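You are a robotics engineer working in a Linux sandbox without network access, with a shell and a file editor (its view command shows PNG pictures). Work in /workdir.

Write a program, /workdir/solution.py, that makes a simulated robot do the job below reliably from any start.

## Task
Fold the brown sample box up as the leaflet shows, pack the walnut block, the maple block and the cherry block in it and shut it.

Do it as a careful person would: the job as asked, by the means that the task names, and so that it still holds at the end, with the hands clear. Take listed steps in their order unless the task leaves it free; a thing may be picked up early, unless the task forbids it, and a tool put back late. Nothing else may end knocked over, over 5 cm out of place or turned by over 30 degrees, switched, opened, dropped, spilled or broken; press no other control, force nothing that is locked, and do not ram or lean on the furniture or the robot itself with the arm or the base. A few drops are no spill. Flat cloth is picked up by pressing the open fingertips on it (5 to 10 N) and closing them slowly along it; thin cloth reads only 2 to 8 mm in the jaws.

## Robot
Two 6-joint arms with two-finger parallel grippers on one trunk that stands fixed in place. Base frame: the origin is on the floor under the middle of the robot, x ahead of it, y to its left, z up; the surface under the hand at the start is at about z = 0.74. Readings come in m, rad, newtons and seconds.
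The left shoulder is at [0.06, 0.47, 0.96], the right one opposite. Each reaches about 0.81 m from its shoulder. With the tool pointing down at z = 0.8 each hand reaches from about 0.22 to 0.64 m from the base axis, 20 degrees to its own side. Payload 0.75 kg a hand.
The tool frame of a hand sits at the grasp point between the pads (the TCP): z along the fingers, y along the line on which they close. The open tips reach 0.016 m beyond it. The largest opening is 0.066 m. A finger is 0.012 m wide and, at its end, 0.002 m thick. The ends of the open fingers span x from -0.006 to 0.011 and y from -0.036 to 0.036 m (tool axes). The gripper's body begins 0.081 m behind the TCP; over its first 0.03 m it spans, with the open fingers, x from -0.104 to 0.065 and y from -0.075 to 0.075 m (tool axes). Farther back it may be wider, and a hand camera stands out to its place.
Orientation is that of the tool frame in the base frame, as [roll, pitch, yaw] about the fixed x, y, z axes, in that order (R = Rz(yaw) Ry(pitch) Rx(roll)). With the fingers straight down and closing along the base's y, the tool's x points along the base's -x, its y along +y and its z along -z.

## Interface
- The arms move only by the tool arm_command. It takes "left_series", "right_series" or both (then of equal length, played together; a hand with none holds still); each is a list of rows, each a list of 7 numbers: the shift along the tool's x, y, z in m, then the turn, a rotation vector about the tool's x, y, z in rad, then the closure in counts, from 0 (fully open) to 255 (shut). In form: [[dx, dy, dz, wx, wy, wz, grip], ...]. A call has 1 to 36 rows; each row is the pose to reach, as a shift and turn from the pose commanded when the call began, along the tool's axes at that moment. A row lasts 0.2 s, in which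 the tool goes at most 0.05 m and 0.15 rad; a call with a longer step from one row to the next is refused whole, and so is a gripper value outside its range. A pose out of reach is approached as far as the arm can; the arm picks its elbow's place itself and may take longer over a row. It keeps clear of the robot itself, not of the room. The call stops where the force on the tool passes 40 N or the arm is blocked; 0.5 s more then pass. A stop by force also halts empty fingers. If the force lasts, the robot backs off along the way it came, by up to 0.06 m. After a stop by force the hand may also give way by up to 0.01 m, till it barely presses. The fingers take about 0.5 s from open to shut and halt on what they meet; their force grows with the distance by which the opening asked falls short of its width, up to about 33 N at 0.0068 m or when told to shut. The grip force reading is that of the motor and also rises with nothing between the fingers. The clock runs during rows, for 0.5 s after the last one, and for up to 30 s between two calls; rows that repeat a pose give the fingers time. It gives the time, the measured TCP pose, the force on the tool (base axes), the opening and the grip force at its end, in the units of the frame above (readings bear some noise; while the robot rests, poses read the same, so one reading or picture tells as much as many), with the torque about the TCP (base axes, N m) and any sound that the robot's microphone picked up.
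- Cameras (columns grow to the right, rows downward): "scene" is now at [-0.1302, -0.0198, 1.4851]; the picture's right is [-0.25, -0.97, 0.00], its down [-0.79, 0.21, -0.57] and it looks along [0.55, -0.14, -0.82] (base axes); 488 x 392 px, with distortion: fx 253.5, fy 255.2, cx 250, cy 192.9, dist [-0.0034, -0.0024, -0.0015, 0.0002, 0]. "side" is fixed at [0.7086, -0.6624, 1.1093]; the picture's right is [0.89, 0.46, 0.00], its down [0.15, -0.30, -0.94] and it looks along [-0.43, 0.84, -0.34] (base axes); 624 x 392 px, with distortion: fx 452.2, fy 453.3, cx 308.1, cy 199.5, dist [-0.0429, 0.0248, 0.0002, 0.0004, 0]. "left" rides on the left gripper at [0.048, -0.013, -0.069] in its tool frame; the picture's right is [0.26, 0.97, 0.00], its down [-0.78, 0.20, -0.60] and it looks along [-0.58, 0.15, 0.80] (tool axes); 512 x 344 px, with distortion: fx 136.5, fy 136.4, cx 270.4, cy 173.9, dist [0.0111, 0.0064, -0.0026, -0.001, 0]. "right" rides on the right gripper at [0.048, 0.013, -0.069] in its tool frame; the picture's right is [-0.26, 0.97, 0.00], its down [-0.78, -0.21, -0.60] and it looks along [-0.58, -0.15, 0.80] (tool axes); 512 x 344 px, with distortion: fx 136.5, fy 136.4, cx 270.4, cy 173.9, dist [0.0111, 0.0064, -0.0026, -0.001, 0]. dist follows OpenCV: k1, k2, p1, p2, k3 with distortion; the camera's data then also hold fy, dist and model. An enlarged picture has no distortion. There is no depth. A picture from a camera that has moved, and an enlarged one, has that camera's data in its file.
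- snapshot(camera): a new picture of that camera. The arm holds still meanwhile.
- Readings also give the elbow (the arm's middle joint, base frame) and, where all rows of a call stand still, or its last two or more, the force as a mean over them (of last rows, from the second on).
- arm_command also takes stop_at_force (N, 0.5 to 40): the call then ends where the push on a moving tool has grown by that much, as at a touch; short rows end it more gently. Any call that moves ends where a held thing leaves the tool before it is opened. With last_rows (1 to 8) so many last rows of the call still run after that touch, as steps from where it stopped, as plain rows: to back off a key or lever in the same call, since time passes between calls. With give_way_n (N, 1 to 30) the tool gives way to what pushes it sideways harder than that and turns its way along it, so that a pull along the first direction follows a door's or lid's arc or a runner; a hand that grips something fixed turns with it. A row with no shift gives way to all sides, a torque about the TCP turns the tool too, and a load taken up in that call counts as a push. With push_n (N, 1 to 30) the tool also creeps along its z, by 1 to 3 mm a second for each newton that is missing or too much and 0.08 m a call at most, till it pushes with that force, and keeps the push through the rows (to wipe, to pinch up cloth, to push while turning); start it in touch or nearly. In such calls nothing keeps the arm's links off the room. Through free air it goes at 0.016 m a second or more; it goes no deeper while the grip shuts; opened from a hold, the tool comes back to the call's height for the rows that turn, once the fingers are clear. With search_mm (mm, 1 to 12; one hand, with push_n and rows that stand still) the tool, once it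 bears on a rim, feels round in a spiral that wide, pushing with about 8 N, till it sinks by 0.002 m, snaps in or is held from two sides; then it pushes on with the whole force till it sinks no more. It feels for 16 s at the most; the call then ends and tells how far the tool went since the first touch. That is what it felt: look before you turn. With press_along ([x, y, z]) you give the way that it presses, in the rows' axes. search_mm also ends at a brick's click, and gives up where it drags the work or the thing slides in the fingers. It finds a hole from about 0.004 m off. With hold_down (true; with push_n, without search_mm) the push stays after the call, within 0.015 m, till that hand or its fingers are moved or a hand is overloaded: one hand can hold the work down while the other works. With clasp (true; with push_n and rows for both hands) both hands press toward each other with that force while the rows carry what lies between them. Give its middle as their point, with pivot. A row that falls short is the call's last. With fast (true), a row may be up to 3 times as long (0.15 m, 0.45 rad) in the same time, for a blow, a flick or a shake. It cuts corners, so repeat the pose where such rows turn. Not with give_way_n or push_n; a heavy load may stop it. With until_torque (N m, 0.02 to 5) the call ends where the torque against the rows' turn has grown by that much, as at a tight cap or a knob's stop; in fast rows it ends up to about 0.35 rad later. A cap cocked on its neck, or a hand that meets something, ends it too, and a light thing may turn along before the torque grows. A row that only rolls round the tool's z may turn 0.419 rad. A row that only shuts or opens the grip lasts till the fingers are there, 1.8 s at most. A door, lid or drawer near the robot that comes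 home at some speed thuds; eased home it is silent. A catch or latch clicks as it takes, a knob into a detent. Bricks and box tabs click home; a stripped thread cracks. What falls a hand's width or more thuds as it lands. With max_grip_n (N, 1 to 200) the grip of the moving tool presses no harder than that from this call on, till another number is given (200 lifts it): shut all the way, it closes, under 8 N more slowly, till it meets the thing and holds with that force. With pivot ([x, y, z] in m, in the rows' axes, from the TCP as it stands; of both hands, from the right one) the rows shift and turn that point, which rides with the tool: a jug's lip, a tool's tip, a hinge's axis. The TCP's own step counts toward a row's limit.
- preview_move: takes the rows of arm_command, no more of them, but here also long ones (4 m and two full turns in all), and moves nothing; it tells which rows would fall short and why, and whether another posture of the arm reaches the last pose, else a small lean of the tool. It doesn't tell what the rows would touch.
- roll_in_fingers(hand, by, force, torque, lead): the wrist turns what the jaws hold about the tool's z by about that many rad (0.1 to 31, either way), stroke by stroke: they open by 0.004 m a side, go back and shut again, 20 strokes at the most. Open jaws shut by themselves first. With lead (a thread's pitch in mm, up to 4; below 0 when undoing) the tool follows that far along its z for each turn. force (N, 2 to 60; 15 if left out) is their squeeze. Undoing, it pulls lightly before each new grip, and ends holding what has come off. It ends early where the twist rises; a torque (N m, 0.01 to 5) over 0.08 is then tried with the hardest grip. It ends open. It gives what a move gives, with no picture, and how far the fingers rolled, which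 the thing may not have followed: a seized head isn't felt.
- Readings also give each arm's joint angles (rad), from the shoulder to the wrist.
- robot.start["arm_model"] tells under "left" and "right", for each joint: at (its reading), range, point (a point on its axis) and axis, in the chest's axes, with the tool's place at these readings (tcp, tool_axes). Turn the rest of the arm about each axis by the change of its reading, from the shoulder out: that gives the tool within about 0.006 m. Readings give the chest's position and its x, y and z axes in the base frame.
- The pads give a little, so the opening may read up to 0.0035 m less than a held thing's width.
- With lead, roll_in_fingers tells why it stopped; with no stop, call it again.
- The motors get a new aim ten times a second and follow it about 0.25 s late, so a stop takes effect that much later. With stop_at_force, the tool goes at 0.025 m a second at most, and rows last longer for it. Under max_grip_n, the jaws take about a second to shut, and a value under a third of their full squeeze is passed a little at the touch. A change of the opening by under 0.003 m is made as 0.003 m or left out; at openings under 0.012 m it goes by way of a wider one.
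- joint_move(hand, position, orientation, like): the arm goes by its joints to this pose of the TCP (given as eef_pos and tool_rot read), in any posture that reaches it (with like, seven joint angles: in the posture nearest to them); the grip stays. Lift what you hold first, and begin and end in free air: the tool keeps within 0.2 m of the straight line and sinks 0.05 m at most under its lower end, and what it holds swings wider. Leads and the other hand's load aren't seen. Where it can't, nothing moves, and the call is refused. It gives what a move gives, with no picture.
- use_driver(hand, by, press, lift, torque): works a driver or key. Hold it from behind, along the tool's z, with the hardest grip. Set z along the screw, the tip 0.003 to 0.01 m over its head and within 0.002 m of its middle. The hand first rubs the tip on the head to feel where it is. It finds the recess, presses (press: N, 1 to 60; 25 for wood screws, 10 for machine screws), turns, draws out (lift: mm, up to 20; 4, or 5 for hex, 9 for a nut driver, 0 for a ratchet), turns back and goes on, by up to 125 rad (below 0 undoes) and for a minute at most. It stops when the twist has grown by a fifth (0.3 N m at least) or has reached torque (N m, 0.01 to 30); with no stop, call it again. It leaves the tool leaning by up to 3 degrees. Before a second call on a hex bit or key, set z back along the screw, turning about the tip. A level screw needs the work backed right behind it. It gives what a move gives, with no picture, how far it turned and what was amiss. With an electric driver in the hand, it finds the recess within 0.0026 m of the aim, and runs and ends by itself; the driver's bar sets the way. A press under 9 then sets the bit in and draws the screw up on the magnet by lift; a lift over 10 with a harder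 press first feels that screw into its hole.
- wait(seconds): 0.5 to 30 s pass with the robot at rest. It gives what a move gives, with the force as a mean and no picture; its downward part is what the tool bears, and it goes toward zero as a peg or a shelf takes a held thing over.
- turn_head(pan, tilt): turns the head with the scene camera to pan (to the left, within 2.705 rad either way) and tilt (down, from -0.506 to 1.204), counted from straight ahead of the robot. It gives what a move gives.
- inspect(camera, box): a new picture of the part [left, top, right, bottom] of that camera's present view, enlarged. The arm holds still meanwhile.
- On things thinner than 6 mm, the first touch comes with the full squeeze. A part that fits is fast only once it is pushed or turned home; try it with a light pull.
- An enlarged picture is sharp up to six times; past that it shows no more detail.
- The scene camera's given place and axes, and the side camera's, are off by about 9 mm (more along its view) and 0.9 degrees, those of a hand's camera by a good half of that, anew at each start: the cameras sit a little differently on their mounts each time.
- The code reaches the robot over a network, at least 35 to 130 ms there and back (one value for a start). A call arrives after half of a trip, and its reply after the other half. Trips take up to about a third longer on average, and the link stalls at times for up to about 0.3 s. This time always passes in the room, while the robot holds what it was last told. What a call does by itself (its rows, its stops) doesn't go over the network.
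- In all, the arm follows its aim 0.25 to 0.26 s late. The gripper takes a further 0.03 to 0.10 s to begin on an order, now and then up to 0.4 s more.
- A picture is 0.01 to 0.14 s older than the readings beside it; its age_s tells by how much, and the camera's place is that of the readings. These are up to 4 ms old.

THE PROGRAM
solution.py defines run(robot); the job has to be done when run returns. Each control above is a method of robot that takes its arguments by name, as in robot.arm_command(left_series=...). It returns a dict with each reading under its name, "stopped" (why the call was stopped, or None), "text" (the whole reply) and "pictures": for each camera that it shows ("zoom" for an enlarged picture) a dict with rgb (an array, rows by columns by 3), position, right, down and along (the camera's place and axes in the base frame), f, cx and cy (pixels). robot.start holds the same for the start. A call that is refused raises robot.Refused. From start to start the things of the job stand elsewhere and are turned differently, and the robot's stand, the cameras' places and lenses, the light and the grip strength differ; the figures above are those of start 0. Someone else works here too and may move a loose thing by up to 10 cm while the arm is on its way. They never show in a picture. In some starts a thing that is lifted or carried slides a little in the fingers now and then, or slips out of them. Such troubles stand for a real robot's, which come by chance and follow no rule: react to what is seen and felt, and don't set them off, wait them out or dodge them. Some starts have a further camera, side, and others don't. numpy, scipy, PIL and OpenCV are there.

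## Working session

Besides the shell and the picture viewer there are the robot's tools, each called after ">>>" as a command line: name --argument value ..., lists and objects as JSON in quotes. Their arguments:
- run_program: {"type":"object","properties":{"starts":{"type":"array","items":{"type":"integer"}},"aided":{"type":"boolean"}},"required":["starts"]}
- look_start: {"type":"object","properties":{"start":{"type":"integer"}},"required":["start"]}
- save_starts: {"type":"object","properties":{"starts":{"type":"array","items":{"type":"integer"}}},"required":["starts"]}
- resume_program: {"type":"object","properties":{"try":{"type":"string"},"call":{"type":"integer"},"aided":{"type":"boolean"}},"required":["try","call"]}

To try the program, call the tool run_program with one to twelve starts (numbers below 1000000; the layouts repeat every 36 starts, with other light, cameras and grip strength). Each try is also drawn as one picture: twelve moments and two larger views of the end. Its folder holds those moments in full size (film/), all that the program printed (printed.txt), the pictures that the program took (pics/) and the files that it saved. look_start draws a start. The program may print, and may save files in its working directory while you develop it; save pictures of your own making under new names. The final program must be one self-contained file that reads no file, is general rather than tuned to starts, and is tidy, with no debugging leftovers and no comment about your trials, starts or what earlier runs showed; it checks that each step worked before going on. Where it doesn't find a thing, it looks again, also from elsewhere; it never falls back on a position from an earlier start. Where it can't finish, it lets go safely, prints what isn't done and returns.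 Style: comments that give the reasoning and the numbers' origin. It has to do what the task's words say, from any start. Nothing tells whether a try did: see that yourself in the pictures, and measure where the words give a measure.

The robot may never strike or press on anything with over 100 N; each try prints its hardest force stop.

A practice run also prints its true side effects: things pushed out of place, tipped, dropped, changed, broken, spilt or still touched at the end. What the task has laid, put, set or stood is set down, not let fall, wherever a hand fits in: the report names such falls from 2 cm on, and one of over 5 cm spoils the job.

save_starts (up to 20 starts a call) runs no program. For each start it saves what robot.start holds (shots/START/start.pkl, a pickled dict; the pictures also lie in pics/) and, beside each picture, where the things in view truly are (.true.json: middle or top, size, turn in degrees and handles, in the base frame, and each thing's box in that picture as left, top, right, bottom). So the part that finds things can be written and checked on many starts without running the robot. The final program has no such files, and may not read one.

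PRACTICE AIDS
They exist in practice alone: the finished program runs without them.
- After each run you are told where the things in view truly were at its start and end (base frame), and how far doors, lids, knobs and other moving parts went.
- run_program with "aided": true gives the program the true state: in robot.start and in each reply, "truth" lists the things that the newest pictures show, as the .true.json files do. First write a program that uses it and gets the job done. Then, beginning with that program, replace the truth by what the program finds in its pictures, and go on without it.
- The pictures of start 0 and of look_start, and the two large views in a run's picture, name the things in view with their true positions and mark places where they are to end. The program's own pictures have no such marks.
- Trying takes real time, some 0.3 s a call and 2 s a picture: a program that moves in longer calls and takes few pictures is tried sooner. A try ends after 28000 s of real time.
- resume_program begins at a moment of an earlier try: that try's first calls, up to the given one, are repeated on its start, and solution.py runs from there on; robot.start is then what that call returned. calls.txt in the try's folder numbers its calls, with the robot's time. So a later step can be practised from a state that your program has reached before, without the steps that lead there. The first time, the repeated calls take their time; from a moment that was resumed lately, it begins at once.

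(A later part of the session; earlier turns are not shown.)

```bash
cd /workdir && sed -n 1,460p src/d_job.py
```

```text
# ---------------------------------------------------------------- the job

# Here both arms reach all creases, and a hand at the near ones clears the robot's deck.
WORK_X, WORK_Y = 0.39, -0.108
# With a straighter elbow than this (rad), the joints' friction reads as 30 N and sets off force stops.
BENT = 0.73
# N m that a crease 150 mm long takes while it gives way.
CREASE_TORQUE = 0.24
# mm from the front crease to the inner wall's edge, and m that the jaws read on the finished front wall at most.
FRONT, DOUBLE_WALL = DEPTH["front wall"] + DEPTH["wall top"] + DEPTH["inner wall"], 0.0105
# The jaws' opening on the way down to a block: 10 mm to spare on each side.
GRIP = 0.056
# The blocks lie side by side at these x. The middle one goes in last, as a finger has no room between a block and a wall.
SLOTS = {"walnut": 43, "maple": -43, "cherry": 0}
# Panels that may change their angles while the first one is worked on.
LOOSE = {"far side": ("far side", "far front ear", "far back ear"), "near side": ("near side", "near front ear", "near back ear"),
         "back wall": ("back wall", "lid")}


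class Hands:
    """What the two hands do, whatever they work on."""

    def __init__(self, robot):
        self.robot, self.body = robot, Body(robot)
        self.left, self.right = self.arms = self.body.arms
        self.box = None

    def other(self, arm):
        return self.right if arm is self.left else self.left

    def move(self, paths, **options):
        self.body.move(paths, **options)

    def safe_height(self, arm):
        """Over this height a hand clears the box; the right one never has to pass over the open lid."""
        if not self.box:
            return 0.9
        skip = LID if arm is self.right and 10 < self.box.angles["back wall"] and self.box.angles["lid"] < 30 else ()
        return max(self.box.corners(name)[:, 2].max() for name in PANELS if name not in skip) + 0.045

    def rise(self, *arms):
        """Take the hands straight up till they are over everything, or as far as they reach."""
        paths = {}
        for arm in arms:
            tip = arm.tip(arm.planned)
            way = max(self.safe_height(arm) - tip[2, 3], 0.006)
            while way > 0.006 and arm.joints_for(moved(tip, way * UP)) is None:
                way -= 0.005
            # The push is let off first, or the rising fingers would drag the box along.
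            paths[arm] = [Point(moved(tip, 0.002 * UP), step=0.0011), Point(moved(tip, way * UP), step=0.015)]
        self.move(paths, max_grip_n=200)

    def travel(self, goals, opening=None):
        """Bring hands that are in free air over their goals."""
        for arm in goals:
            if arm.unsure:
                self.body.fix_aim(arm, moved(arm.tip(), 0.02 * UP))
        self.move({arm: [Point(moved(tip, UP * max(self.safe_height(arm) - tip[2, 3], 0)), opening, step=0.04, by_joints=True)]
                   for arm, tip in goals.items()}, learn=True)

    def retire(self, *arms):
        """Put hands aside, where they hide nothing from the head's camera."""
        self.travel({arm: rest(arm) for arm in arms})

    def back_off(self):
        """Let go and draw both hands out along their fingers, whatever they were at."""
        for arm in self.arms:
            tip = arm.tip()
            if tip[2, 3] < self.safe_height(arm) + 0.03:
                with contextlib.suppress(Setback):
                    self.move({arm: [Point(tip, min(arm.width + 0.012, OPEN), dwell=3)]}, max_grip_n=200)
                    # A panel may be wedged between the fingers, so they go on opening as they draw out.
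                    self.move({arm: [Point(tip @ pose([0, 0, -0.012]), OPEN, step=0.003), Point(tip @ pose([0, 0, -0.035]), step=0.008)]})
                with contextlib.suppress(Setback):
                    self.rise(arm)

    def attempt(self, action):
        """Run an action and end with the hands aside; False if it met a setback."""
        try:
            action()
            self.retire(*self.arms)
            return True
        except Setback as setback:
            print("setback:", setback)
            self.back_off()
            self.retire(*self.arms)
            return False

    @staticmethod
    def in_reach(arm, options):
        """Those paths (lists of tip poses) that the arm follows with ease, the one that rolls the wrist least first."""
        rated = []
        for tips in options:
            postures = [arm.joints_for(moved(tip, height * UP)) for tip in tips for height in (0, 0.07)]
            if all(q is not None and q[2] > BENT and q[4] > 0.3 and np.minimum(q - JOINT_LOW, JOINT_HIGH - q).min() > 0.06
                   for q in postures):
                rated.append((np.abs(np.array(postures)[:, 5]).max(), len(rated), tips))
        return [tips for *_, tips in sorted(rated)]

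    def set_down(self, goals, force):
        """Set shut fingertips down at their goals and leave them pressing."""
        self.move({arm: [Point(moved(tip, 0.006 * UP), step=0.015), Point(tip, push=-force * UP, step=0.003)]
                   for arm, tip in goals.items()})


class Watcher(Hands):
    """Keeps track of the box and the blocks, mainly with the head's camera."""

    def __init__(self, robot):
        super().__init__(robot)
        self.blocks, self.carried, self.leaflet, self.table_edge = {}, None, None, None
        self.head, self.head_error, self.card = None, np.eye(4), {}

    def zoom(self, point, half):
        """An enlarged picture from the head that spans `half` to either side of a point."""
        size = np.array([self.head.width, self.head.height]) - 1
        share = np.clip(2 * half * self.head.f[0] / np.linalg.norm(point - self.head.pose[:3, 3]) / size[0], 1 / 6, 1)
        corner = np.clip(self.head.pixels(np.array(point)) - share * size / 2, 0, (1 - share) * size)
        reply = self.robot.inspect(camera="scene", box=np.r_[corner, corner + share * size].round().astype(int).tolist())
        view = View(reply["pictures"]["zoom"], self.card.get("scene"))
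        view.pose = self.head_error @ view.told
        for hull in [DECK, self.leaflet] + self.left.hulls() + self.right.hulls():
            view.hide(hull, 4)
        return view

    def hand_view(self, arm):
        view = View(self.robot.snapshot(camera=arm.name)["pictures"][arm.name], self.card.get(arm.name))
        view.in_hand = inverse(arm.chain(arm.q)[0] @ TIP) @ view.told
        view.pose = arm.tip() @ view.in_hand @ arm.mount
        for hull in [DECK, self.leaflet] + arm.hulls()[:2]:
            view.hide(hull, 6)
        return view

    def surveys(self):
        """Views of the whole table: from the head, and then from each hand for what is hidden from there."""
        yield self.zoom([0.46, 0, TABLE], 0.6)
        for arm in self.arms:
            self.travel({arm: pose([0.38, -0.17 * arm.sign, 1.0], lean(180, 15, 0))}, OPEN)
            view = self.hand_view(arm)
            self.retire(arm)
            yield view

    def glance(self, *loose):
        """Update the box from a close picture; False if it is not within 12 cm of where it was."""
        for _ in range(3):
            before = self.box
            view = self.zoom(before.at(0, 65), 0.29)
            for block in self.blocks.values():
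                view.hide(block.corners(), 4)
            # Once the lid is bent over, its print would pass for cut edges.
            edges = "lid" not in loose and before.angles["lid"] < 30
            found = fit_box(match_box(overhead(view, before.at(40, 65), (0.22, 0.28), 0.0015), edges), before, loose)
            if not found:
                return False
            self.box = found
            if found.away_from(before) < 0.03:
                break
        return True

    def look(self, *loose):
        """Find the box, wherever it is, while the hands are free. The loose panels may stand at any angle."""
        if self.box and self.glance(*loose):
            return
        guess = Box(on_table(WORK_X, 0, 0), self.box.angles if self.box else ())
        for view in self.surveys():
            match = match_box(overhead(view, (0.42, 0.07), (0.27, 0.48), 0.002), False)
            found = fit_box(match, guess, loose, np.arange(-180, 180, 5), 0.3)
            if found:
                self.box = found
                self.glance(*loose)
                return
        raise Trouble("the box cannot be found")

    def check_box(self):
        before = self.box
        if not self.glance() or self.box.away_from(before) > 0.008:
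            raise Setback("the box is no longer where it was")

    def approach(self, goals, opening):
        """Travel to the box. Unless a hand holds it, someone may have moved it meanwhile."""
        self.travel(goals, opening)
        if all(arm in goals or arm.tip()[2, 3] > TABLE + 0.07 for arm in self.arms):
            self.check_box()

    def press(self, goals, force):
        self.approach(goals, 0.0)
        self.set_down(goals, force)

    def find_blocks(self):
        """Find the blocks that show; one may be missing for lying under another."""
        card, blocks = self.box.surface(), {}
        for count, view in enumerate(self.surveys()):
            table = overhead(view, (0.47, (self.table_edge + 0.55) / 2), (0.27, (0.55 - self.table_edge) / 2), 0.002)
            for name in [name for name in BLOCKS if name not in blocks]:
                spot = spot_block(table, name)
                on_card = gap(card[card[:, 2] < TABLE + 2 * CARD, :2], [spot]) < 0.008
                guess = Block(on_table(*spot, 0, LYING[2] / 2 + CARD * on_card))
                close = view if count else self.zoom(guess.place[:3, 3], 0.16)
                if self.box.angles["near side"] > 30:
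                    close.hide(self.box.corners("near side"), 2)
                found = fit_block(close, name, [guess])
                if found:
                    blocks[name] = found
            if len(blocks) == len(BLOCKS):
                break
        # A block that slipped over another lies flat on it or leans on it; a grip 14 mm higher suits both.
        top = blocks.get(self.carried)
        if top and any(name not in blocks or name != self.carried and top.covers(blocks[name]) for name in BLOCKS):
            blocks[self.carried] = Block(moved(top.place, 0.014 * UP))
        self.blocks = blocks

    def block_shift(self, name, arm):
        """How a block's place differs from what was thought, as the hand over it sees it."""
        block = self.blocks[name]
        seen = fit_block(self.hand_view(arm), name, [block, block.on_edge()])
        if seen:
            by = wrap(yaw_of(seen.place) - yaw_of(block.place), np.pi)
            if np.linalg.norm((seen.place - block.place)[:2, 3]) < 0.02 and abs(by) < 0.25:
                numbers = np.r_[seen.place[:2, 3], yaw_of(block.place) + by]
                self.blocks[name] = seen.at(numbers)
                return block.at(numbers).place @ inverse(block.place)
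        raise Setback(f"the {name} block is no longer where it was")

    def shoot_blank(self):
        """Calibrate the arms on pictures of the blank; returns its place, or None if the pictures do not agree."""
        shots, blank, card = [], self.box.place, {arm: [] for arm in self.arms}
        for arm in self.arms:
            for x, y, z, toward, by, jaws in CALIBRATION:
                tip = pose([x, -arm.sign * y, z], lean(-arm.sign * toward, by, -arm.sign * jaws))
                self.move({arm: [Point(tip, step=0.035, by_joints=True)]}, learn=True)
                view = self.hand_view(arm)
                X, information, count, share = search_blank(view, inverse(view.pose) @ blank)
                if count > 40 and share > 0.7:
                    shots.append((arm, arm.q.copy(), view.in_hand, X, information))
                    card[arm].append(card_tone(view, view.pose @ X))
                    blank, misses = calibrate(self.arms, shots, self.box.numbers()[:3])
            self.retire(arm)
        if min(map(len, card.values())) < 4 or misses.max() > 3:
            return None
        self.card.update({arm.name: np.median(tone, 0) for arm, tone in card.items()})
        return blank

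    def begin(self):
        """Hands and cameras are some degrees off their readings. The blank, whose shape is known, serves to calibrate them."""
        self.robot.turn_head(pan=0.0, tilt=1.0)
        for arm in self.arms:
            self.body.fix_aim(arm, rest(arm))
        self.head = View(self.robot.snapshot(camera="scene")["pictures"]["scene"])
        self.leaflet = find_leaflet(self.head)
        for _ in range(3):
            self.look()
            before, blank = self.box, self.shoot_blank()
            self.look()
            if blank is None or self.box.away_from(before) > 0.003:
                continue
            view = self.zoom(self.box.at(0, 65), 0.3)
            error = head_error(view, blank)
            if error is not None:
                view.pose, self.head.pose = error @ view.told, error @ self.head.told
                self.box, self.head_error, self.card["scene"] = Box(blank), error, card_tone(view, blank)
                self.leaflet, self.table_edge = find_leaflet(self.head), find_table_edge(self.head)
                return
        raise Trouble("the arms could not be calibrated")


class Carrier(Watcher):
    """Handling of the blocks."""

    def other_blocks(self, name, over=TABLE):
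        """Points that cover the other blocks whose middles lie over this height."""
        return np.vstack([np.empty((0, 2))] + [block.footprint() for other, block in self.blocks.items()
                                               if other != name and block.place[2, 3] > over])

    def arc(self, arm, start, end, load):
        """Tip poses along the joints' own way between two poses, or none if that is out of reach. The load, given by
        its corners in the tip frame, passes 12 mm over blocks and walls, but no higher, in case it slips."""
        ends = [arm.joints_for(tip) for tip in (start, end)]
        if any(q is None for q in ends):
            return []
        tips = [arm.tip(q) for q in np.linspace(*ends, int(apart(start, end)[0] / 0.025) + 5)]
        card = self.box.surface()
        tree, arc = cKDTree(card[:, :2]), []
        for tip in tips:
            corners = apply(tip, load)
            below = card[sum(tree.query_ball_point(corners[:, :2], 0.06), []), 2]
            arc.append(moved(tip, UP * (below.max(initial=TABLE + CARD + LYING[2]) + 0.012 - corners[:, 2].min())))
        return arc if all(arm.joints_for(tip) is not None for tip in arc) else []

    def clear_way(self, arm, start, end, block):
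        """Whether hand and block stay off the deck and the leaflet on the way between two poses."""
        hand, load = np.vstack(hand_hulls(OPEN)), apply(inverse(start), block.corners())
        arc = self.arc(arm, start, end, load)
        corners = np.vstack([apply(start, hand)] + [apply(tip, np.vstack([hand, load])) for tip in arc + [end]])
        (foot, low, _), high = self.leaflet.min(0), self.leaflet[:, 1].max()
        beside = (corners[:, 1] < low - 0.04) | (corners[:, 1] > high + 0.04)
        before = corners[:, 0] < foot - 0.015 + 0.4 * (corners[:, 2] - TABLE)
        on_deck = (corners[:, ::2] < DECK.max(0)[::2] + 0.02).all(1)
        return bool(arc) and (beside | before).all() and not on_deck.any()

    def grips(self, arm, block, goal):
        """Tip poses for holding a block across its width where it lies and at a goal, or None."""
        for by in range(0, 31, 5):
            # The lower corner of the fingertips stays 7 mm over the block's underside.
            height = 0.007 + 0.006 * np.sin(np.radians(by)) - block.size[2] / 2
            holds = [pose([0, 0, height], lean(0, way * by, jaws)) for way in (1, -1) for jaws in (0, 180)]
            options = [[block.place @ hold, goal @ pose(R=rot_z(end)) @ hold] for hold in holds for end in (0, np.pi)]
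            for tips in self.in_reach(arm, options):
                if self.clear_way(arm, *tips, block):
                    return tips
        return None

    def hemmed_in(self, name):
        """Whether another block or a wall leaves no room for an open finger beside this one."""
        place, card = self.blocks[name].place, self.box.surface()
        others = np.vstack([self.other_blocks(name, place[2, 3] - 0.01), card[card[:, 2] > TABLE + 0.01, :2]])
        return gap(others, outline(place, (0.01, GRIP / 2))) < 0.009

    def work_area(self):
        """Points that cover all places where the box will lie."""
        work = on_table(WORK_X, WORK_Y, 0)
        return np.vstack([footprint(blend(self.box.place, work, s)) for s in (0, 0.33, 0.67, 1)]
                         + [footprint(on_table(WORK_X, 0.015, 0))])

    def parking(self, name):
        """Free spots right of the work area. From there the blocks get into the box without passing over its lid."""
        area, others, spots = self.work_area(), self.other_blocks(name), []
        for x in (0.40, 0.53, 0.66, 0.27, 0.57):
            for y in np.arange(-0.3, max(self.table_edge + 0.04, -0.435), -0.01):
                spot = Block(on_table(x, y, 0, LYING[2] / 2))
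                ground = np.vstack([spot.footprint(), outline(spot.place, (0.02, 0.032))])
                if gap(area, spot.footprint()) > 0.036 and gap(others, ground) > 0.024:
                    spots.append(spot.place)
                    break
        return spots

    def relay(self, name):
        """Free spots in the middle, where the right hand can take over from the left; those on the bare table first."""
        card, others, parking = footprint(self.box.place), self.other_blocks(name), self.parking(name)
        bare, covered = [], []
        for x, y, yaw in itertools.product(np.arange(0.38, 0.53, 0.02), (0, -0.03, 0.03, -0.06), (0, np.pi / 2)):
            spot = Block(on_table(x, y, yaw, LYING[2] / 2))
            area = spot.footprint()
            if gap(others, area) > 0.035 and area[:, 0].max() < self.leaflet[:, 0].min() - 0.03:
                if gap(card, area) > 0.012:
                    bare.append(spot.place)
                else:
                    covered.append(moved(spot.place, CARD * UP))
        return (spot for spot in bare + covered if any(self.grips(self.right, Block(spot), end) for end in parking))

    def pull(self, name):
        """Draw a block that cannot be gripped toward the nearer arm and into the open, with a fingertip on its top."""
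        block, card = self.blocks[name], self.box.surface()
        arm = min(self.arms, key=lambda a: np.linalg.norm(a.shoulder - block.place[:3, 3]))
        toward = np.degrees(np.arctan2(*(arm.shoulder - block.place[:3, 3])[1::-1]))
        others = np.vstack([card[:, :2], self.other_blocks(name)])
        ways = [0.05 * heading(toward + turn) for turn in (0, -25, 25, -50, 50, -90, 90)]
        way = max(ways, key=lambda w: min(gap(others, block.footprint() + w[:2]), 0.02))
        # A finger near the leading edge would tip the block up, so it bears behind the middle.
        top = block.place[:3, 3] + UP * (block.size[2] / 2 + 0.002) - 0.36 * block.size[1] * unit(way)
        for by in range(20, 56, 5):
            for tips in self.in_reach(arm, [[pose(p, lean(toward, by, toward + 180)) for p in (top, top + way)]]):
                self.travel({arm: tips[0]}, 0.0)
                shift = self.block_shift(name, arm)
                self.set_down({arm: shift @ tips[0]}, 8)
                self.move({arm: [Point(shift @ tips[1], push=-8 * UP + 3 * unit(way), step=0.006)]})
                return self.rise(arm)
        raise Trouble(f"the {name} block is out of reach")

    def check_grip(self, name, arm):
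        if abs(arm.width + 0.001 - self.blocks[name].size[1]) > 0.005:
            raise Setback(f"the {name} block is not in the fingers")

    def in_fingers(self, name, arm, planned):
        """A held block's corners in the tip frame, and how far it is off its planned pose along its length."""
        self.check_grip(name, arm)
        block = Block(arm.tip() @ planned, self.blocks[name].size)
        seen = fit_held(self.hand_view(arm), name, block) or block
        distance, angle = apart(seen.place, block.place)
        if distance > 0.025 or angle > 0.26:
            raise Setback(f"the {name} block sits askew in the fingers")
        return apply(inverse(arm.tip()), seen.corners()), (inverse(block.place) @ seen.place)[0, 3]

    def put(self, name, arm, tip):
        self.check_grip(name, arm)
        self.move({arm: [Point(moved(tip, 0.006 * UP), step=0.012), Point(moved(tip, -0.001 * UP), step=0.003, dwell=1)]})
        self.move({arm: [Point(arm.tip(arm.planned), self.blocks[name].size[1] + 0.005, dwell=2)]})
        self.rise(arm)

    def carry(self, name, arm, start, end):
        """Move a block between two tip poses; after a setback it is put back where it was."""
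        self.travel({arm: moved(start, 0.07 * UP)}, GRIP)
        start = self.block_shift(name, arm) @ start
        planned = inverse(start) @ self.blocks[name].place
        self.move({arm: [Point(moved(start, 0.02 * UP), step=0.015), Point(start, step=0.006)]})
        self.move({arm: [Point(start, 0.0, dwell=4)]}, max_grip_n=25)
        self.carried = name
        try:
            # The grip is looked at once more before the block is raised over a wall.
            for last_leg in (False, True):
                load, off = self.in_fingers(name, arm, planned)
                goal = moved(end, -off * (end @ planned)[:3, 0])
                arc = self.arc(arm, arm.tip(arm.planned), goal, load)
                if not arc:
                    raise Setback(f"the {name} block cannot be carried to its place")
                leg = arc if last_leg else list(itertools.takewhile(lambda tip: tip[2, 3] < arc[0][2, 3] + 0.02, arc))
                self.move({arm: [Point(leg[0], step=0.012)] + [Point(tip, step=0.03, by_joints=True) for tip in leg[1:]]})
            self.check_box()
            self.put(name, arm, goal)
        except Setback:
            with contextlib.suppress(Setback):
                self.check_grip(name, arm)
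                if np.linalg.norm((arm.tip() - start)[:2, 3]) > 0.01:
                    self.rise(arm)
                    self.travel({arm: start})
                self.put(name, arm, start)
            raise
        self.blocks[name], self.carried = Block(end @ planned, self.blocks[name].size), None

    def clear_block(self, todo):
        """One move toward clearing the work area: the right hand parks, the left one relays, or a block is drawn in."""
        free = [name for name in todo if not self.hemmed_in(name)]
        for arm, spots in ((self.right, self.parking), (self.left, self.relay)):
            for name in sorted(free, key=lambda n: np.linalg.norm(self.blocks[n].place[:3, 3] - arm.shoulder)):
                for spot in spots(name):
                    tips = self.grips(arm, self.blocks[name], spot)
                    if tips:
                        return self.carry(name, arm, *tips)
        self.pull(min(todo, key=lambda name: self.blocks[name].place[0, 3]))

    def clear_table(self):
        """The blank has to be pulled out to where the blocks lie, so they are put aside first."""
        for _ in range(20):
            self.look()
            self.find_blocks()
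            area = self.work_area()
            todo = [name for name, block in self.blocks.items()
                    if block.place[1, 3] > -0.27 or gap(area, block.footprint()) < 0.02]
            if not todo:
                return self.need_all_blocks()
            self.attempt(lambda: self.clear_block(todo))
        raise Trouble("the blocks could not be put aside")

    def need_all_blocks(self):
        for name in BLOCKS:
            if name not in self.blocks:
                raise Trouble(f"the {name} block cannot be found")

    def packed(self, name):
        """Whether a block lies in the box, clear of where the wings and the flap will go."""
        return (np.abs(apply(inverse(self.box.place), self.blocks[name].corners())[:, :2]) < [0.075, 0.07]).all()

    def pack_block(self, name):
        slot = self.box.place @ pose([SLOTS[name] * MM, 0.002, (CARD + LYING[2]) / 2], rot_z(np.pi / 2))
        tips = not self.hemmed_in(name) and self.grips(self.right, self.blocks[name], slot)
        return self.carry(name, self.right, *tips) if tips else self.pull(name)


class Folder(Carrier):
```

```bash
cd /workdir && sed -n 461,920p src/d_job.py
```

```text
    """Ways to move the box and to bend its creases."""

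    def hold(self, arm, x, y, most=30, force=21):
        """Pin the box to the table. The hand leans out of the other's way, with its big camera behind it."""
        for by in range(most, -1, -5):
            tip = pose(self.box.at(x, y, 5), self.box.place[:3, :3] @ lean(-90 * arm.sign, by, -90 * arm.sign))
            q = arm.joints_for(tip)
            if q is not None and q[4] > 0.5:
                self.press({arm: tip}, force)
                return self.check_box()
        raise Trouble(f"the box is out of the {arm.name} hand's reach")

    def poke(self, arm, points):
        """Poses of a shut hand at these points, leaning to its own side as little as reach allows."""
        for by in range(15, 46, 5):
            for tips in self.in_reach(arm, [[pose(p, lean(-90 * arm.sign, by, 90 * arm.sign)) for p in points]]):
                return tips
        return None

    def slide(self, there):
        """Slide the flat blank under two fingertips; each takes the first of its spots in reach."""
        paths = {}
        for arm, rows in ((self.left, (220, 180)), (self.right, (-50, -10))):
            for spot in itertools.product((0, 30, 60, 100), rows):
                ends = [box.at(*spot, 5) for box in (self.box, there)]
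                if arm not in paths and ends[0][0] > 0.26 and self.poke(arm, ends):
                    paths[arm] = self.poke(arm, ends)
        if len(paths) < 2:
            raise Trouble("the blank is out of reach")
        self.press({arm: tips[0] for arm, tips in paths.items()}, 10)
        ways = {arm: tips[1][:3, 3] - tips[0][:3, 3] for arm, tips in paths.items()}
        longest = max(np.linalg.norm(way) for way in ways.values())
        # Card slides on the table with a friction of 0.4.
        self.move({arm: [Point(blend(*paths[arm], s), push=-10 * UP + 4 * unit(ways[arm]), step=1)
                         for s in np.linspace(0, 1, int(longest / 0.006) + 3)] for arm in paths})
        self.box = Box(there.place, self.box.angles)
        self.rise(*self.arms)

    def drag(self, there, wall):
        """Slide the box by a standing wall."""
        arm = self.right if self.box.place[1, 3] + there.place[1, 3] < 0 else self.left
        motion = there.place @ inverse(self.box.place)
        self.pinch(arm, wall, 0, [lambda tip: motion @ tip])
        self.box = Box(there.place, self.box.angles)
        self.let_go(arm)
        self.rise(arm)

    def settle(self, y, within):
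        """Bring the box to lie square, with its floor's middle at this y."""
        there = Box(on_table(WORK_X, y, 0))
        walls = [wall for wall in ("near side", "far side") if self.box.angles[wall] > 60]
        for _ in range(5):
            if self.box.away_from(there) < within:
                return
            self.attempt(lambda: self.drag(there, walls[0]) if walls else self.slide(there))
            self.look()
        raise Trouble("the box could not be brought to the work place")

    def until(self, name, angle, action, y=WORK_Y, within=0.012, first=None):
        """Repeat an action, with the box at y, till the panel is seen to stay at this angle or over.
        A flat panel gives a finger no hold; `first` bends it a little, and does so again if the action leaves it lying."""
        lying = 2
        for _ in range(7):
            if self.box.angles[name] >= angle:
                return
            self.settle(y, within)
            step = first if first and self.box.angles[name] < lying else action
            self.attempt(step)
            self.look(*LOOSE.get(name, [name]))
            lying = 2 if step is first else 15
        if self.box.angles[name] < angle:
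            raise Trouble(f"the {name} does not stay folded")

    def plan(self, arm, path, least=0):
        """`path(aside)` for the least lean toward the shoulder at which the arm is not stretched out."""
        for stretch in (BENT, 0.5):
            for aside in range(least, 36, 5):
                points = path(aside)
                tips = [point.tip for point in points] + [moved(point.tip, 0.06 * UP) for point in (points[0], points[-1])]
                postures = [arm.joints_for(tip) for tip in tips]
                if all(q is not None and q[2] > stretch and q[4] > 0.25 for q in postures):
                    return points
        raise Trouble(f"the box is out of the {arm.name} hand's reach")

    def stance(self, arm, name, along, back=0, face=1):
        """The frame at a spot on a crease (or `back` mm behind it), and a function that places the hand in it."""
        crease = self.box.crease(name)
        lengthwise = int(abs(crease[0, 0]) > 0.7)
        crease = moved(crease, (self.box.place[:3, lengthwise] * along - crease[:3, 0] * back) * MM)
        toward = np.sign((arm.shoulder - crease[:3, 3]) @ crease[:3, 1])
        # The hand's small camera faces the other hand or, with the jaws along the box, the robot.
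        facing = np.array([0, face * arm.sign, 0]) if lengthwise else np.array([-1, 0, 0])
        flip = np.sign(across(crease, 0, 0, 0)[:3, 0] @ facing)
        return crease, lambda u, z, width, tilt, aside: across(crease, u, z, width, tilt, aside * toward, flip)

    def push_over(self, arm, name, along, depth, start, peak, stay=0, back=0, grip=7):
        """Take a panel from `start` to `peak` degrees with the outer finger, and let it spring back.
        No finger gets under a low edge, so the jaw presses on it and lifts it by friction till it is steep."""
        crease, hand = self.stance(arm, name, along, back)
        out, force, lever = crease[:3, 0], 1.6 * grip, depth - 14
        low = min(depth * cos_sin(start)[1], 14)

        def point(angle, aside):
            c, s = cos_sin(angle)
            late = 1 if start > 35 else np.clip((angle - 45) / 25, 0, 1)
            under = low + (14 - low) * late
            u, z = (depth * c - 0.14 * under, depth * s - under) if angle < 82 else (lever * c, lever * s)
            bend = CREASE_TORQUE * min((angle - start) / 14, 1) / ((depth if angle < 82 else lever) * MM)
            push = late * bend * (c * UP - s * out) + (1 - late) * ((bend - force * s) / max(c, 0.3) * UP - force * out)
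            return Point(hand(u + 1.5 * s, z - 1.5 * c, 56 - 12 * late, 8, aside), push=push, step=0.008)

        angles = np.linspace(start, peak, int(np.radians(peak - start) * depth / 5) + 2)
        first, *arc = self.plan(arm, lambda aside: [point(angle, aside) for angle in angles])
        beside = moved(first.tip, out * (0.006 if start > 35 else 0))
        touch = -4 * UP * (low < 14)
        self.travel({arm: beside}, OPEN)
        self.move({arm: [Point(moved(beside, 0.006 * UP), step=0.012), Point(beside, push=touch, step=0.003)]})
        self.move({arm: [Point(beside, 0.056, 0.3 * first.push + touch, dwell=1),
                         Point(first.tip, 0.044, first.push + touch, dwell=3)]}, max_grip_n=grip)
        self.move({arm: arc})
        if stay:
            # A crease that is held bent for half a minute stays up to 12 degrees farther over.
            self.robot.wait(seconds=stay)
        self.move({arm: [Point(p.tip, step=0.01) for p, angle in zip(arc, angles[1:]) if angle > set_after(peak)][::-2]})
        self.move({arm: [Point(moved(arm.tip(arm.planned), 0.005 * out), OPEN, dwell=1)]}, max_grip_n=200)
        self.rise(arm)

    def sweep(self, name, arm, spot, along, peak, stay=0, depth=None):
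        """Fold a panel that stands off the table, while the other hand pins its parent."""
        self.hold(self.other(arm), *spot)
        self.push_over(arm, name, along, depth or DEPTH[name], max(self.box.angles[name], 6), peak, stay)
        self.rise(self.other(arm))

    def pinch(self, arm, wall, along, motions, least=0, face=-1, push=0):
        """Take a standing wall by its faces and move it as `motions` (functions of the hand's pose) say."""
        angle, reach = self.box.angles[wall], DEPTH[wall] - 22
        c, s = cos_sin(angle)
        hand = self.stance(arm, wall, along, face=face)[1]

        def path(aside):
            tip = hand(reach * c - 3.4 * (wall == "front wall"), reach * s - 2, 0, 90 - angle, aside)
            return [Point(tip, step=0.012)] + [Point(motion(tip), push=-push * UP, step=0.012) for motion in motions]

        first, *rest_of_path = self.plan(arm, path, least)
        self.approach({arm: first.tip}, 0.034)
        self.move({arm: [first]})
        self.move({arm: [Point(first.tip, 0.0, dwell=4)]}, max_grip_n=25)
        if not EMPTY < arm.width < 0.012:
            raise Setback(f"the {wall} is not in the fingers")
        self.move({arm: rest_of_path})

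    def let_go(self, arm):
        tip = arm.tip(arm.planned)
        self.move({arm: [Point(tip, dwell=1), Point(tip, 0.034, dwell=1), Point(tip @ pose([0, 0, -0.035]), step=0.012)]},
                  max_grip_n=200)

    def tip_over(self, name, spot, arm, wall, along, by=42, follow=1.0):
        """First bend of a flat panel: one hand pins it, while the other raises the box by a wall."""
        self.hold(self.other(arm), *spot, 25)
        crease = self.box.crease(name)

        def tipped(angle, tip):
            return pose((turn(crease, -angle) @ tip)[:3, 3], (turn(crease, -follow * angle) @ tip)[:3, :3])

        angles = np.r_[np.linspace(0, by, 8)[1:], np.linspace(by, set_after(by), 5)[1:]]
        self.pinch(arm, wall, along, [functools.partial(tipped, angle) for angle in angles])
        self.let_go(arm)
        self.rise(*self.arms)


class Job(Folder):
    """The leaflet's steps. Card springs back by nearly half, so each panel is bent well past its place."""

    def lever_up(self):
        """First bend of the far side: it is pinned, and the rest of the blank is raised by the opposite edge."""
        self.hold(self.right, 97, 30, 15)
        self.push_over(self.left, "near side", 30, 163 + DEPTH["near side"], 0, 45, back=163)
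        self.rise(self.right)

    def far_side(self):
        self.until("far side", 79, lambda: self.sweep("far side", self.right, (-15, 35), -45, 166, 30), first=self.lever_up)

    def near_side(self):
        self.until("near side", 79, lambda: self.sweep("near side", self.right, (22, 35), -45, 160, 30),
                   first=lambda: self.tip_over("near side", (-97, 55), self.right, "far side", -25))

    def swing_ear(self, name, arm, peak=163):
        """Push an ear round its upright crease with shut fingers that reach 15 mm under its top edge.
        The other hand holds its side wall, which would else lean in and wedge the ear's foot on the card."""
        wall, holder = PANELS[name][0], self.other(arm)
        # Held at 86 degrees, the wall keeps the ear's end 4 mm higher than an upright one would.
        lean_out = turn(self.box.crease(wall), min(86 - self.box.angles[wall], 0))
        self.pinch(holder, wall, 38 * arm.sign, [lambda tip: lean_out @ tip], 30, 1, 8)
        self.box.angles[wall] = min(self.box.angles[wall], 86)
        self.check_box()
        crease = moved(self.box.crease(name), self.box.panel(wall)[:3, 0] * 0.02)
        start = self.box.angles[name]

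        def point(angle, clear, aside):
            R = self.box.place[:3, :3] @ lean(-90 * arm.sign, aside, -90 * arm.sign)
            ear = crease @ pose(R=rot_y(-np.radians(angle)))
            # There the shut fingers are 22 mm wide and 15 mm thick.
            half = np.abs(ear[:3, 2] @ R[:, :2]) @ [11, 7.5] + 1.5
            tip = pose(apply(ear, np.array([33, 0, -half - clear]) * MM), R) @ pose([0, 0, 0.015])
            return Point(tip, push=2.5 * ear[:3, 2] * (clear == 0), step=0.008)

        there, back = np.linspace(start, peak, 17), np.linspace(peak, set_after(peak), 6)[1:]
        path = self.plan(arm, lambda aside: [point(start, 10, aside)] + [point(a, 0, aside) for a in there]
                         + [point(a, 5, aside) for a in back], 25)
        self.travel({arm: path[0].tip}, 0.0)
        self.move({arm: path[:18]})
        self.robot.wait(seconds=3)
        self.move({arm: path[18:]})
        self.rise(arm)
        self.let_go(holder)
        self.rise(holder)

    def ears(self):
        for end, arm in (("front", self.right), ("back", self.left)):
            for name in (f"near {end} ear", f"far {end} ear"):
                self.until(name, 76, lambda: self.swing_ear(name, arm), -0.04, 0.02)

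    def roll_over(self):
        """Push the inner wall over the ears with the inner finger, while the outer one backs the front wall."""
        arm = self.right
        self.hold(self.left, 0, 50)
        crease, hand = self.stance(arm, "front wall", 45)
        out = crease[:3, 0]

        def point(u, z, width, tilt=0, push=(0, 0, 0), shut=False):
            """A waypoint with the inner finger's end at (u, z) mm from the front wall's crease."""
            c, s = cos_sin(tilt)
            return Point(hand(u + width * c, z - width * s, width, tilt, 0), 0.0 if shut else width * MM, push, step=0.006)

        def behind(wall, fold):
            """The finger behind the inner wall's edge, or on its face once that leans in."""
            (c, s), (C, S) = cos_sin(wall), cos_sin(wall + fold)
            if wall + fold <= 90:
                return point(45 * c + 50 * C + 3.5, 45 * s + 50 * S - 18, 40, 20, 3 * (C * UP - S * out))
            # Close to the narrow wall top, the finger bends its outer crease before its inner one.
            lever = 32 - 11 * min(fold / 25, 1) * (wall == 90)
            push = (CREASE_TORQUE / MM / lever if wall == 90 else 4) * (C * UP - S * out) - 2 * out
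            return point(45 * c + lever * C + 3.5 * S, 45 * s + lever * S - 1.5 * C, 40, 20, push)

        # The finger sets out a little behind where the panels stand, also after an earlier try.
        angles = self.box.angles
        folded = np.clip(angles["wall top"] + angles["inner wall"] - 20, 0, 80)
        up = [behind(wall, folded) for wall in np.linspace(angles["front wall"] - 6, 90, 12)]
        over, down = [behind(90, fold) for fold in np.linspace(folded, 110, 12)[1:]], []
        # The finger works down the wall's face to near its edge, for the longest lever. The tabs meet the floor at 66 degrees.
        for angle in np.linspace(14, 66, 11):
            c, s = cos_sin(angle)
            lever, tilt = min(12 + angle / 1.5, 41), 20 * max(1 - angle / 50, 0)
            inward = 6.8 + lever * c + 1.5 * s
            down.append(point(-inward, 44 - lever * s + 1.5 * c, (inward + 2.5) / cos_sin(tilt)[0], tilt, -(2 + 5 * c) * UP))
        if angles["front wall"] > 78:
            self.travel({arm: down[0].tip}, 0.04)
        else:
            self.travel({arm: up[0].tip}, 0.04)
            self.move({arm: up + over})
        for _ in range(3):
            self.move({arm: down})
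            # Lifting while the jaws shut takes the load off the tabs, which else would jam on the floor.
            self.move({arm: [point(-16, 7, 18, 0, 4 * out, True)] * 2 + [point(-9, 8, 11, 0, 4 * (out + UP), True)] * 4})
            if arm.width > DOUBLE_WALL:
                self.move({arm: [point(-9, 8, 11, 0, 6 * out + lift * UP, True) for lift in (12, 12, -3, -3) * 3]})
            if arm.width < DOUBLE_WALL:
                return self.seat_tabs(point(-8.3, 7, 10, shut=True))
            self.move({arm: [point(-35, 9, 38), point(-37, 25, 40), point(-34, 46, 40, 20)]})
        raise Setback("the inner wall does not go down")

    def seat_tabs(self, squeeze):
        """The tabs are a push fit: the right hand keeps them over their slots, the left presses on the wall's top."""
        self.box.angles.update(dict.fromkeys(("front wall", "wall top", "inner wall"), 90))
        self.move({self.right: [squeeze] * 6}, max_grip_n=8)
        for y, force in ((-76, 24), (-78, 28), (-74, 30)):
            self.rise(self.left)
            self.glance()
            top = pose(self.box.at(-62, y, 47), self.box.place[:3, :3] @ lean(140, 38, 50))
            self.press({self.left: top}, 10)
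            self.move({self.left: [Point(top, push=-force * UP, dwell=3)]})
            self.move({self.right: [squeeze] * 6}, max_grip_n=5)
            if self.body.heard.count("click") >= 2:
                break
        self.move({self.right: [Point(squeeze.tip, 0.03, dwell=2)]}, max_grip_n=200)
        self.rise(*self.arms)

    def front_up(self):
        self.until("front wall", 32, lambda: self.sweep("front wall", self.right, (0, 45), 0, 92, depth=FRONT), -0.04,
                   first=lambda: self.tip_over("front wall", (0, -103), self.left, "near side", 40, 34, 0.5))

    def front_roll(self):
        self.body.heard = ""
        for _ in range(4):
            self.settle(-0.04, 0.012)
            self.attempt(self.roll_over)
            self.look("front wall", "wall top", "inner wall")
            if self.box.angles["front wall"] > 78:
                # Seen edge on, the inner wall does not show. But only hooked over the ears can it keep the front wall up.
                self.box.angles.update(dict.fromkeys(("front wall", "wall top", "inner wall"), 90))
                if "click" in self.body.heard:
                    return
        raise Trouble("the inner wall's tabs do not click into their slots")

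    def wings(self):
        """Both get their first bend before either stands up, as a standing one would swing into the pinning hand."""
        firsts = {"near wing": lambda: self.tip_over("near wing", (-90, 185), self.right, "far side", 45),
                  "far wing": lambda: self.tip_over("far wing", (90, 185), self.right, "near side", 45)}
        for name, first in firsts.items():
            self.until(name, 2, first)
        for name, x, stay in (("near wing", 22, 10), ("far wing", -15, 5)):
            self.until(name, 82, lambda: self.sweep(name, self.left, (x, 165), 27, 170, stay), first=firsts[name])

    def flap(self):
        """The flap is left at about 70 degrees: its spring against the inner wall is all that keeps the lid shut."""
        self.until("flap", 56, lambda: self.sweep("flap", self.left, (-40, 176), 42, 128), -0.125, 0.02,
                   lambda: self.tip_over("flap", (0, 294), self.right, "front wall", 0, 36, 0.7))

    def hold_front(self):
        self.press({self.right: pose(self.box.at(0, -77, 48), self.box.place[:3, :3] @ lean(-90, 40, 0))}, 18)
        self.check_box()

    def lift_lid(self, by=62):
        """First bend of the back wall: the flap serves as a handle to raise the lid by."""
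        self.hold_front()
        crease, start = self.box.crease("back wall"), self.box.angles["back wall"]
        # The lid's own crease gives by 15 degrees meanwhile, which is lost on the back wall.
        angles = np.r_[np.linspace(start, by, 8)[1:], np.linspace(by, set_after(by - 15), 5)[1:]] - start
        self.pinch(self.left, "flap", 0, [functools.partial(np.matmul, turn(crease, angle)) for angle in angles])
        self.let_go(self.left)
        self.box.angles["back wall"] = set_after(by - 15)
        self.rise(*self.arms)

    def on_lid(self, back, lid, clear=0):
        """A shut finger on the lid's outside when the two creases are at these angles."""
        # As the lid comes down, the finger draws back from its end to leave room for the other hand.
        short = 18 + 1.55 * max(lid - 18, 0)
        panel = Box(self.box.place, {"back wall": back, "lid": lid}).panel("lid")
        R = self.box.place[:3, :3] @ lean(90, 50, 90)
        # While the lid is flatter than the finger, its end rides on the finger's side as on a ramp.
        ramp = max(1.5 + short * (panel[:3, 2] @ R[:, 2]) / min(panel[:3, 0] @ R[:, 2], -0.5), 0)
        half = 1.5 + 6 * abs(panel[:3, 2] @ R[:, 0]) + ramp + clear
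        return pose(apply(panel, np.array([DEPTH["lid"] - short, 0, -half]) * MM), R)

    def raise_lid(self, clear):
        """Get a finger behind the lid's end and push it up till the back wall stands against the ears."""
        back, lid = self.box.angles["back wall"], self.box.angles["lid"]
        first = self.on_lid(back, lid, clear)
        outside = first @ pose([0, 0, -0.045])
        self.travel({self.left: outside}, 0.0)
        arc = [self.on_lid(back + s * (91 - back), lid + s * (max(lid, 18) - lid)) for s in np.linspace(0, 1, 12)]
        self.move({self.left: [Point(outside, step=0.015), Point(first, step=0.01)] + [Point(tip, step=0.015) for tip in arc]})

    def back_up(self):
        self.hold_front()
        self.raise_lid(9)
        self.robot.wait(seconds=3)
        self.move({self.left: [Point(self.on_lid(a, 0, 5), step=0.015) for a in np.linspace(90, 38, 7)]
                   + [Point(self.on_lid(38, 0, 5) @ pose([0, 0, -0.045]), step=0.012)]})
        self.box.angles.update({"back wall": set_after(90), "lid": 6})
        self.rise(*self.arms)

    def back_wall(self):
        self.until("back wall", 9, self.lift_lid, 0.015, 0.015)
        self.until("back wall", 33, self.back_up, 0.015, 0.015)

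    def pack(self):
        for _ in range(12):
            self.look()
            self.settle(0.015, 0.03)
            self.find_blocks()
            todo = [name for name in BLOCKS if name in self.blocks and not self.packed(name)]
            if not todo:
                return self.need_all_blocks()
            self.attempt(lambda: self.pack_block(todo[0]))
        raise Trouble("not all blocks are in the box")

    def astride(self, lid, flap, width=46, lever=25):
        """The right hand astride the lid's end: one fingertip on the lid, the other on the flap's outside."""
        c, s = cos_sin(flap)
        toe = np.array([lever * c + 1.5 * s, 0, lever * s - 1.5 * c])
        slope = np.arcsin((toe[2] + 1.5) / width)
        middle = toe - width / 2 * np.array([np.cos(slope), 0, np.sin(slope)])
        crease = Box(self.box.place, {"back wall": 90, "lid": lid}).crease("flap")
        return pose(apply(crease, middle * MM), self.box.place[:3, :3] @ lean(-90, np.degrees(slope) + lid - 90, 0))

    def tuck(self):
        """The left hand brings the lid down and then backs the box, while the right one guides the flap in."""
        left, right = self.arms
        self.hold_front()
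        rear, start = self.box.place[:3, 1], self.box.angles["flap"]
        self.raise_lid(20)
        self.move({left: [Point(self.on_lid(91, lid), step=0.01)
                          for lid in np.linspace(np.clip(self.box.angles["lid"], 18, 58), 58, 10)]})
        holding, first = right.tip(right.planned), self.astride(68, start - 16)
        over = moved(first, 0.06 * UP)
        self.move({right: [Point(moved(holding, 0.002 * UP), step=0.001), Point(holding @ pose([0, 0, -0.05]), step=0.012),
                           Point(moved(over, -0.06 * rear), 0.046), Point(over), Point(first, step=0.008)]}, max_grip_n=200)
        stop = pose(self.box.at(0, 88, 32), self.box.place[:3, :3] @ lean(90, 35, 90))
        self.move({left: [Point(left.tip(left.planned) @ pose([0, 0, -0.03]), step=0.01), Point(moved(stop, 0.025 * rear + 0.05 * UP)),
                          Point(moved(stop, 0.012 * rear), step=0.012), Point(stop, step=0.004)]})
        # The flap's edge clears the inner wall from 96 degrees on, and is 8 mm inside with the lid at 79.
        states = [*zip(np.linspace(68, 71, 12), np.linspace(start - 16, 110, 12)), *((lid, 110) for lid in np.linspace(71, 80, 8))]
        pushes = [0.13 * max(flap - start, 0) * rear for _, flap in states]
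        self.move({right: [Point(self.astride(*state), push=push, step=1) for state, push in zip(states, pushes)],
                   left: [Point(stop, push=-push, step=1) for push in pushes]})
        self.move({right: [Point(moved(self.astride(80, 92), 0.001 * UP), step=0.002)], left: [Point(moved(stop, 0.008 * rear), step=0.002)]})
        self.lid_home()

    def lid_home(self):
        """Press the lid level once its flap is inside. The creases lose part of their spring while it is kept down."""
        home = pose(self.box.at(0, -63, 48.5), self.box.place[:3, :3] @ lean(-90, 0, 0))
        if self.right.tip()[2, 3] > TABLE + 0.15:
            self.approach({self.right: home}, 0.046)
        self.move({self.right: [Point(moved(home, 0.022 * UP), step=0.005), Point(home, push=-UP, step=0.004, dwell=2)]})
        self.robot.wait(seconds=30)
        self.move({self.right: [Point(moved(home, 0.01 * UP), step=0.002)]})
        self.box.angles.update({"back wall": 90, "lid": 90, "flap": 88})
        self.rise(*self.arms)

    def shut(self):
        for _ in range(4):
            self.settle(0.015, 0.025)
            # A lid that stays within 30 degrees of level is held by its flap; a free one springs back by 60 or more.
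            self.attempt(self.lid_home if self.box.lid_ajar() < 30 else self.tuck)
            self.look("back wall", "lid", "flap")
            if self.box.lid_ajar() < 4:
                return
        raise Trouble("the lid does not stay shut")


def run(robot):
    job = Job(robot)
    # The wings and the flap are creased while the lid still lies flat on the table, where a hand can pin it.
    steps = [("calibrating", job.begin), ("putting the blocks aside", job.clear_table), ("far side", job.far_side),
             ("near side", job.near_side), ("ears", job.ears), ("front wall", job.front_up), ("inner wall", job.front_roll),
             ("wings", job.wings), ("flap", job.flap), ("back wall", job.back_wall), ("packing", job.pack), ("shutting", job.shut)]
    setbacks = 0
    while steps:
        try:
            steps[0][1]()
            del steps[0]
        except (Setback, Trouble, robot.Refused) as trouble:
            job.back_off()
            setbacks += 1
            if isinstance(trouble, Trouble) or setbacks > 3:
                print(f"Stopped: {trouble}. Not done: {', '.join(words for words, _ in steps)}.")
                return
            with contextlib.suppress(Setback):
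                job.retire(*job.arms)
    print("The box is folded, packed and shut.")
```

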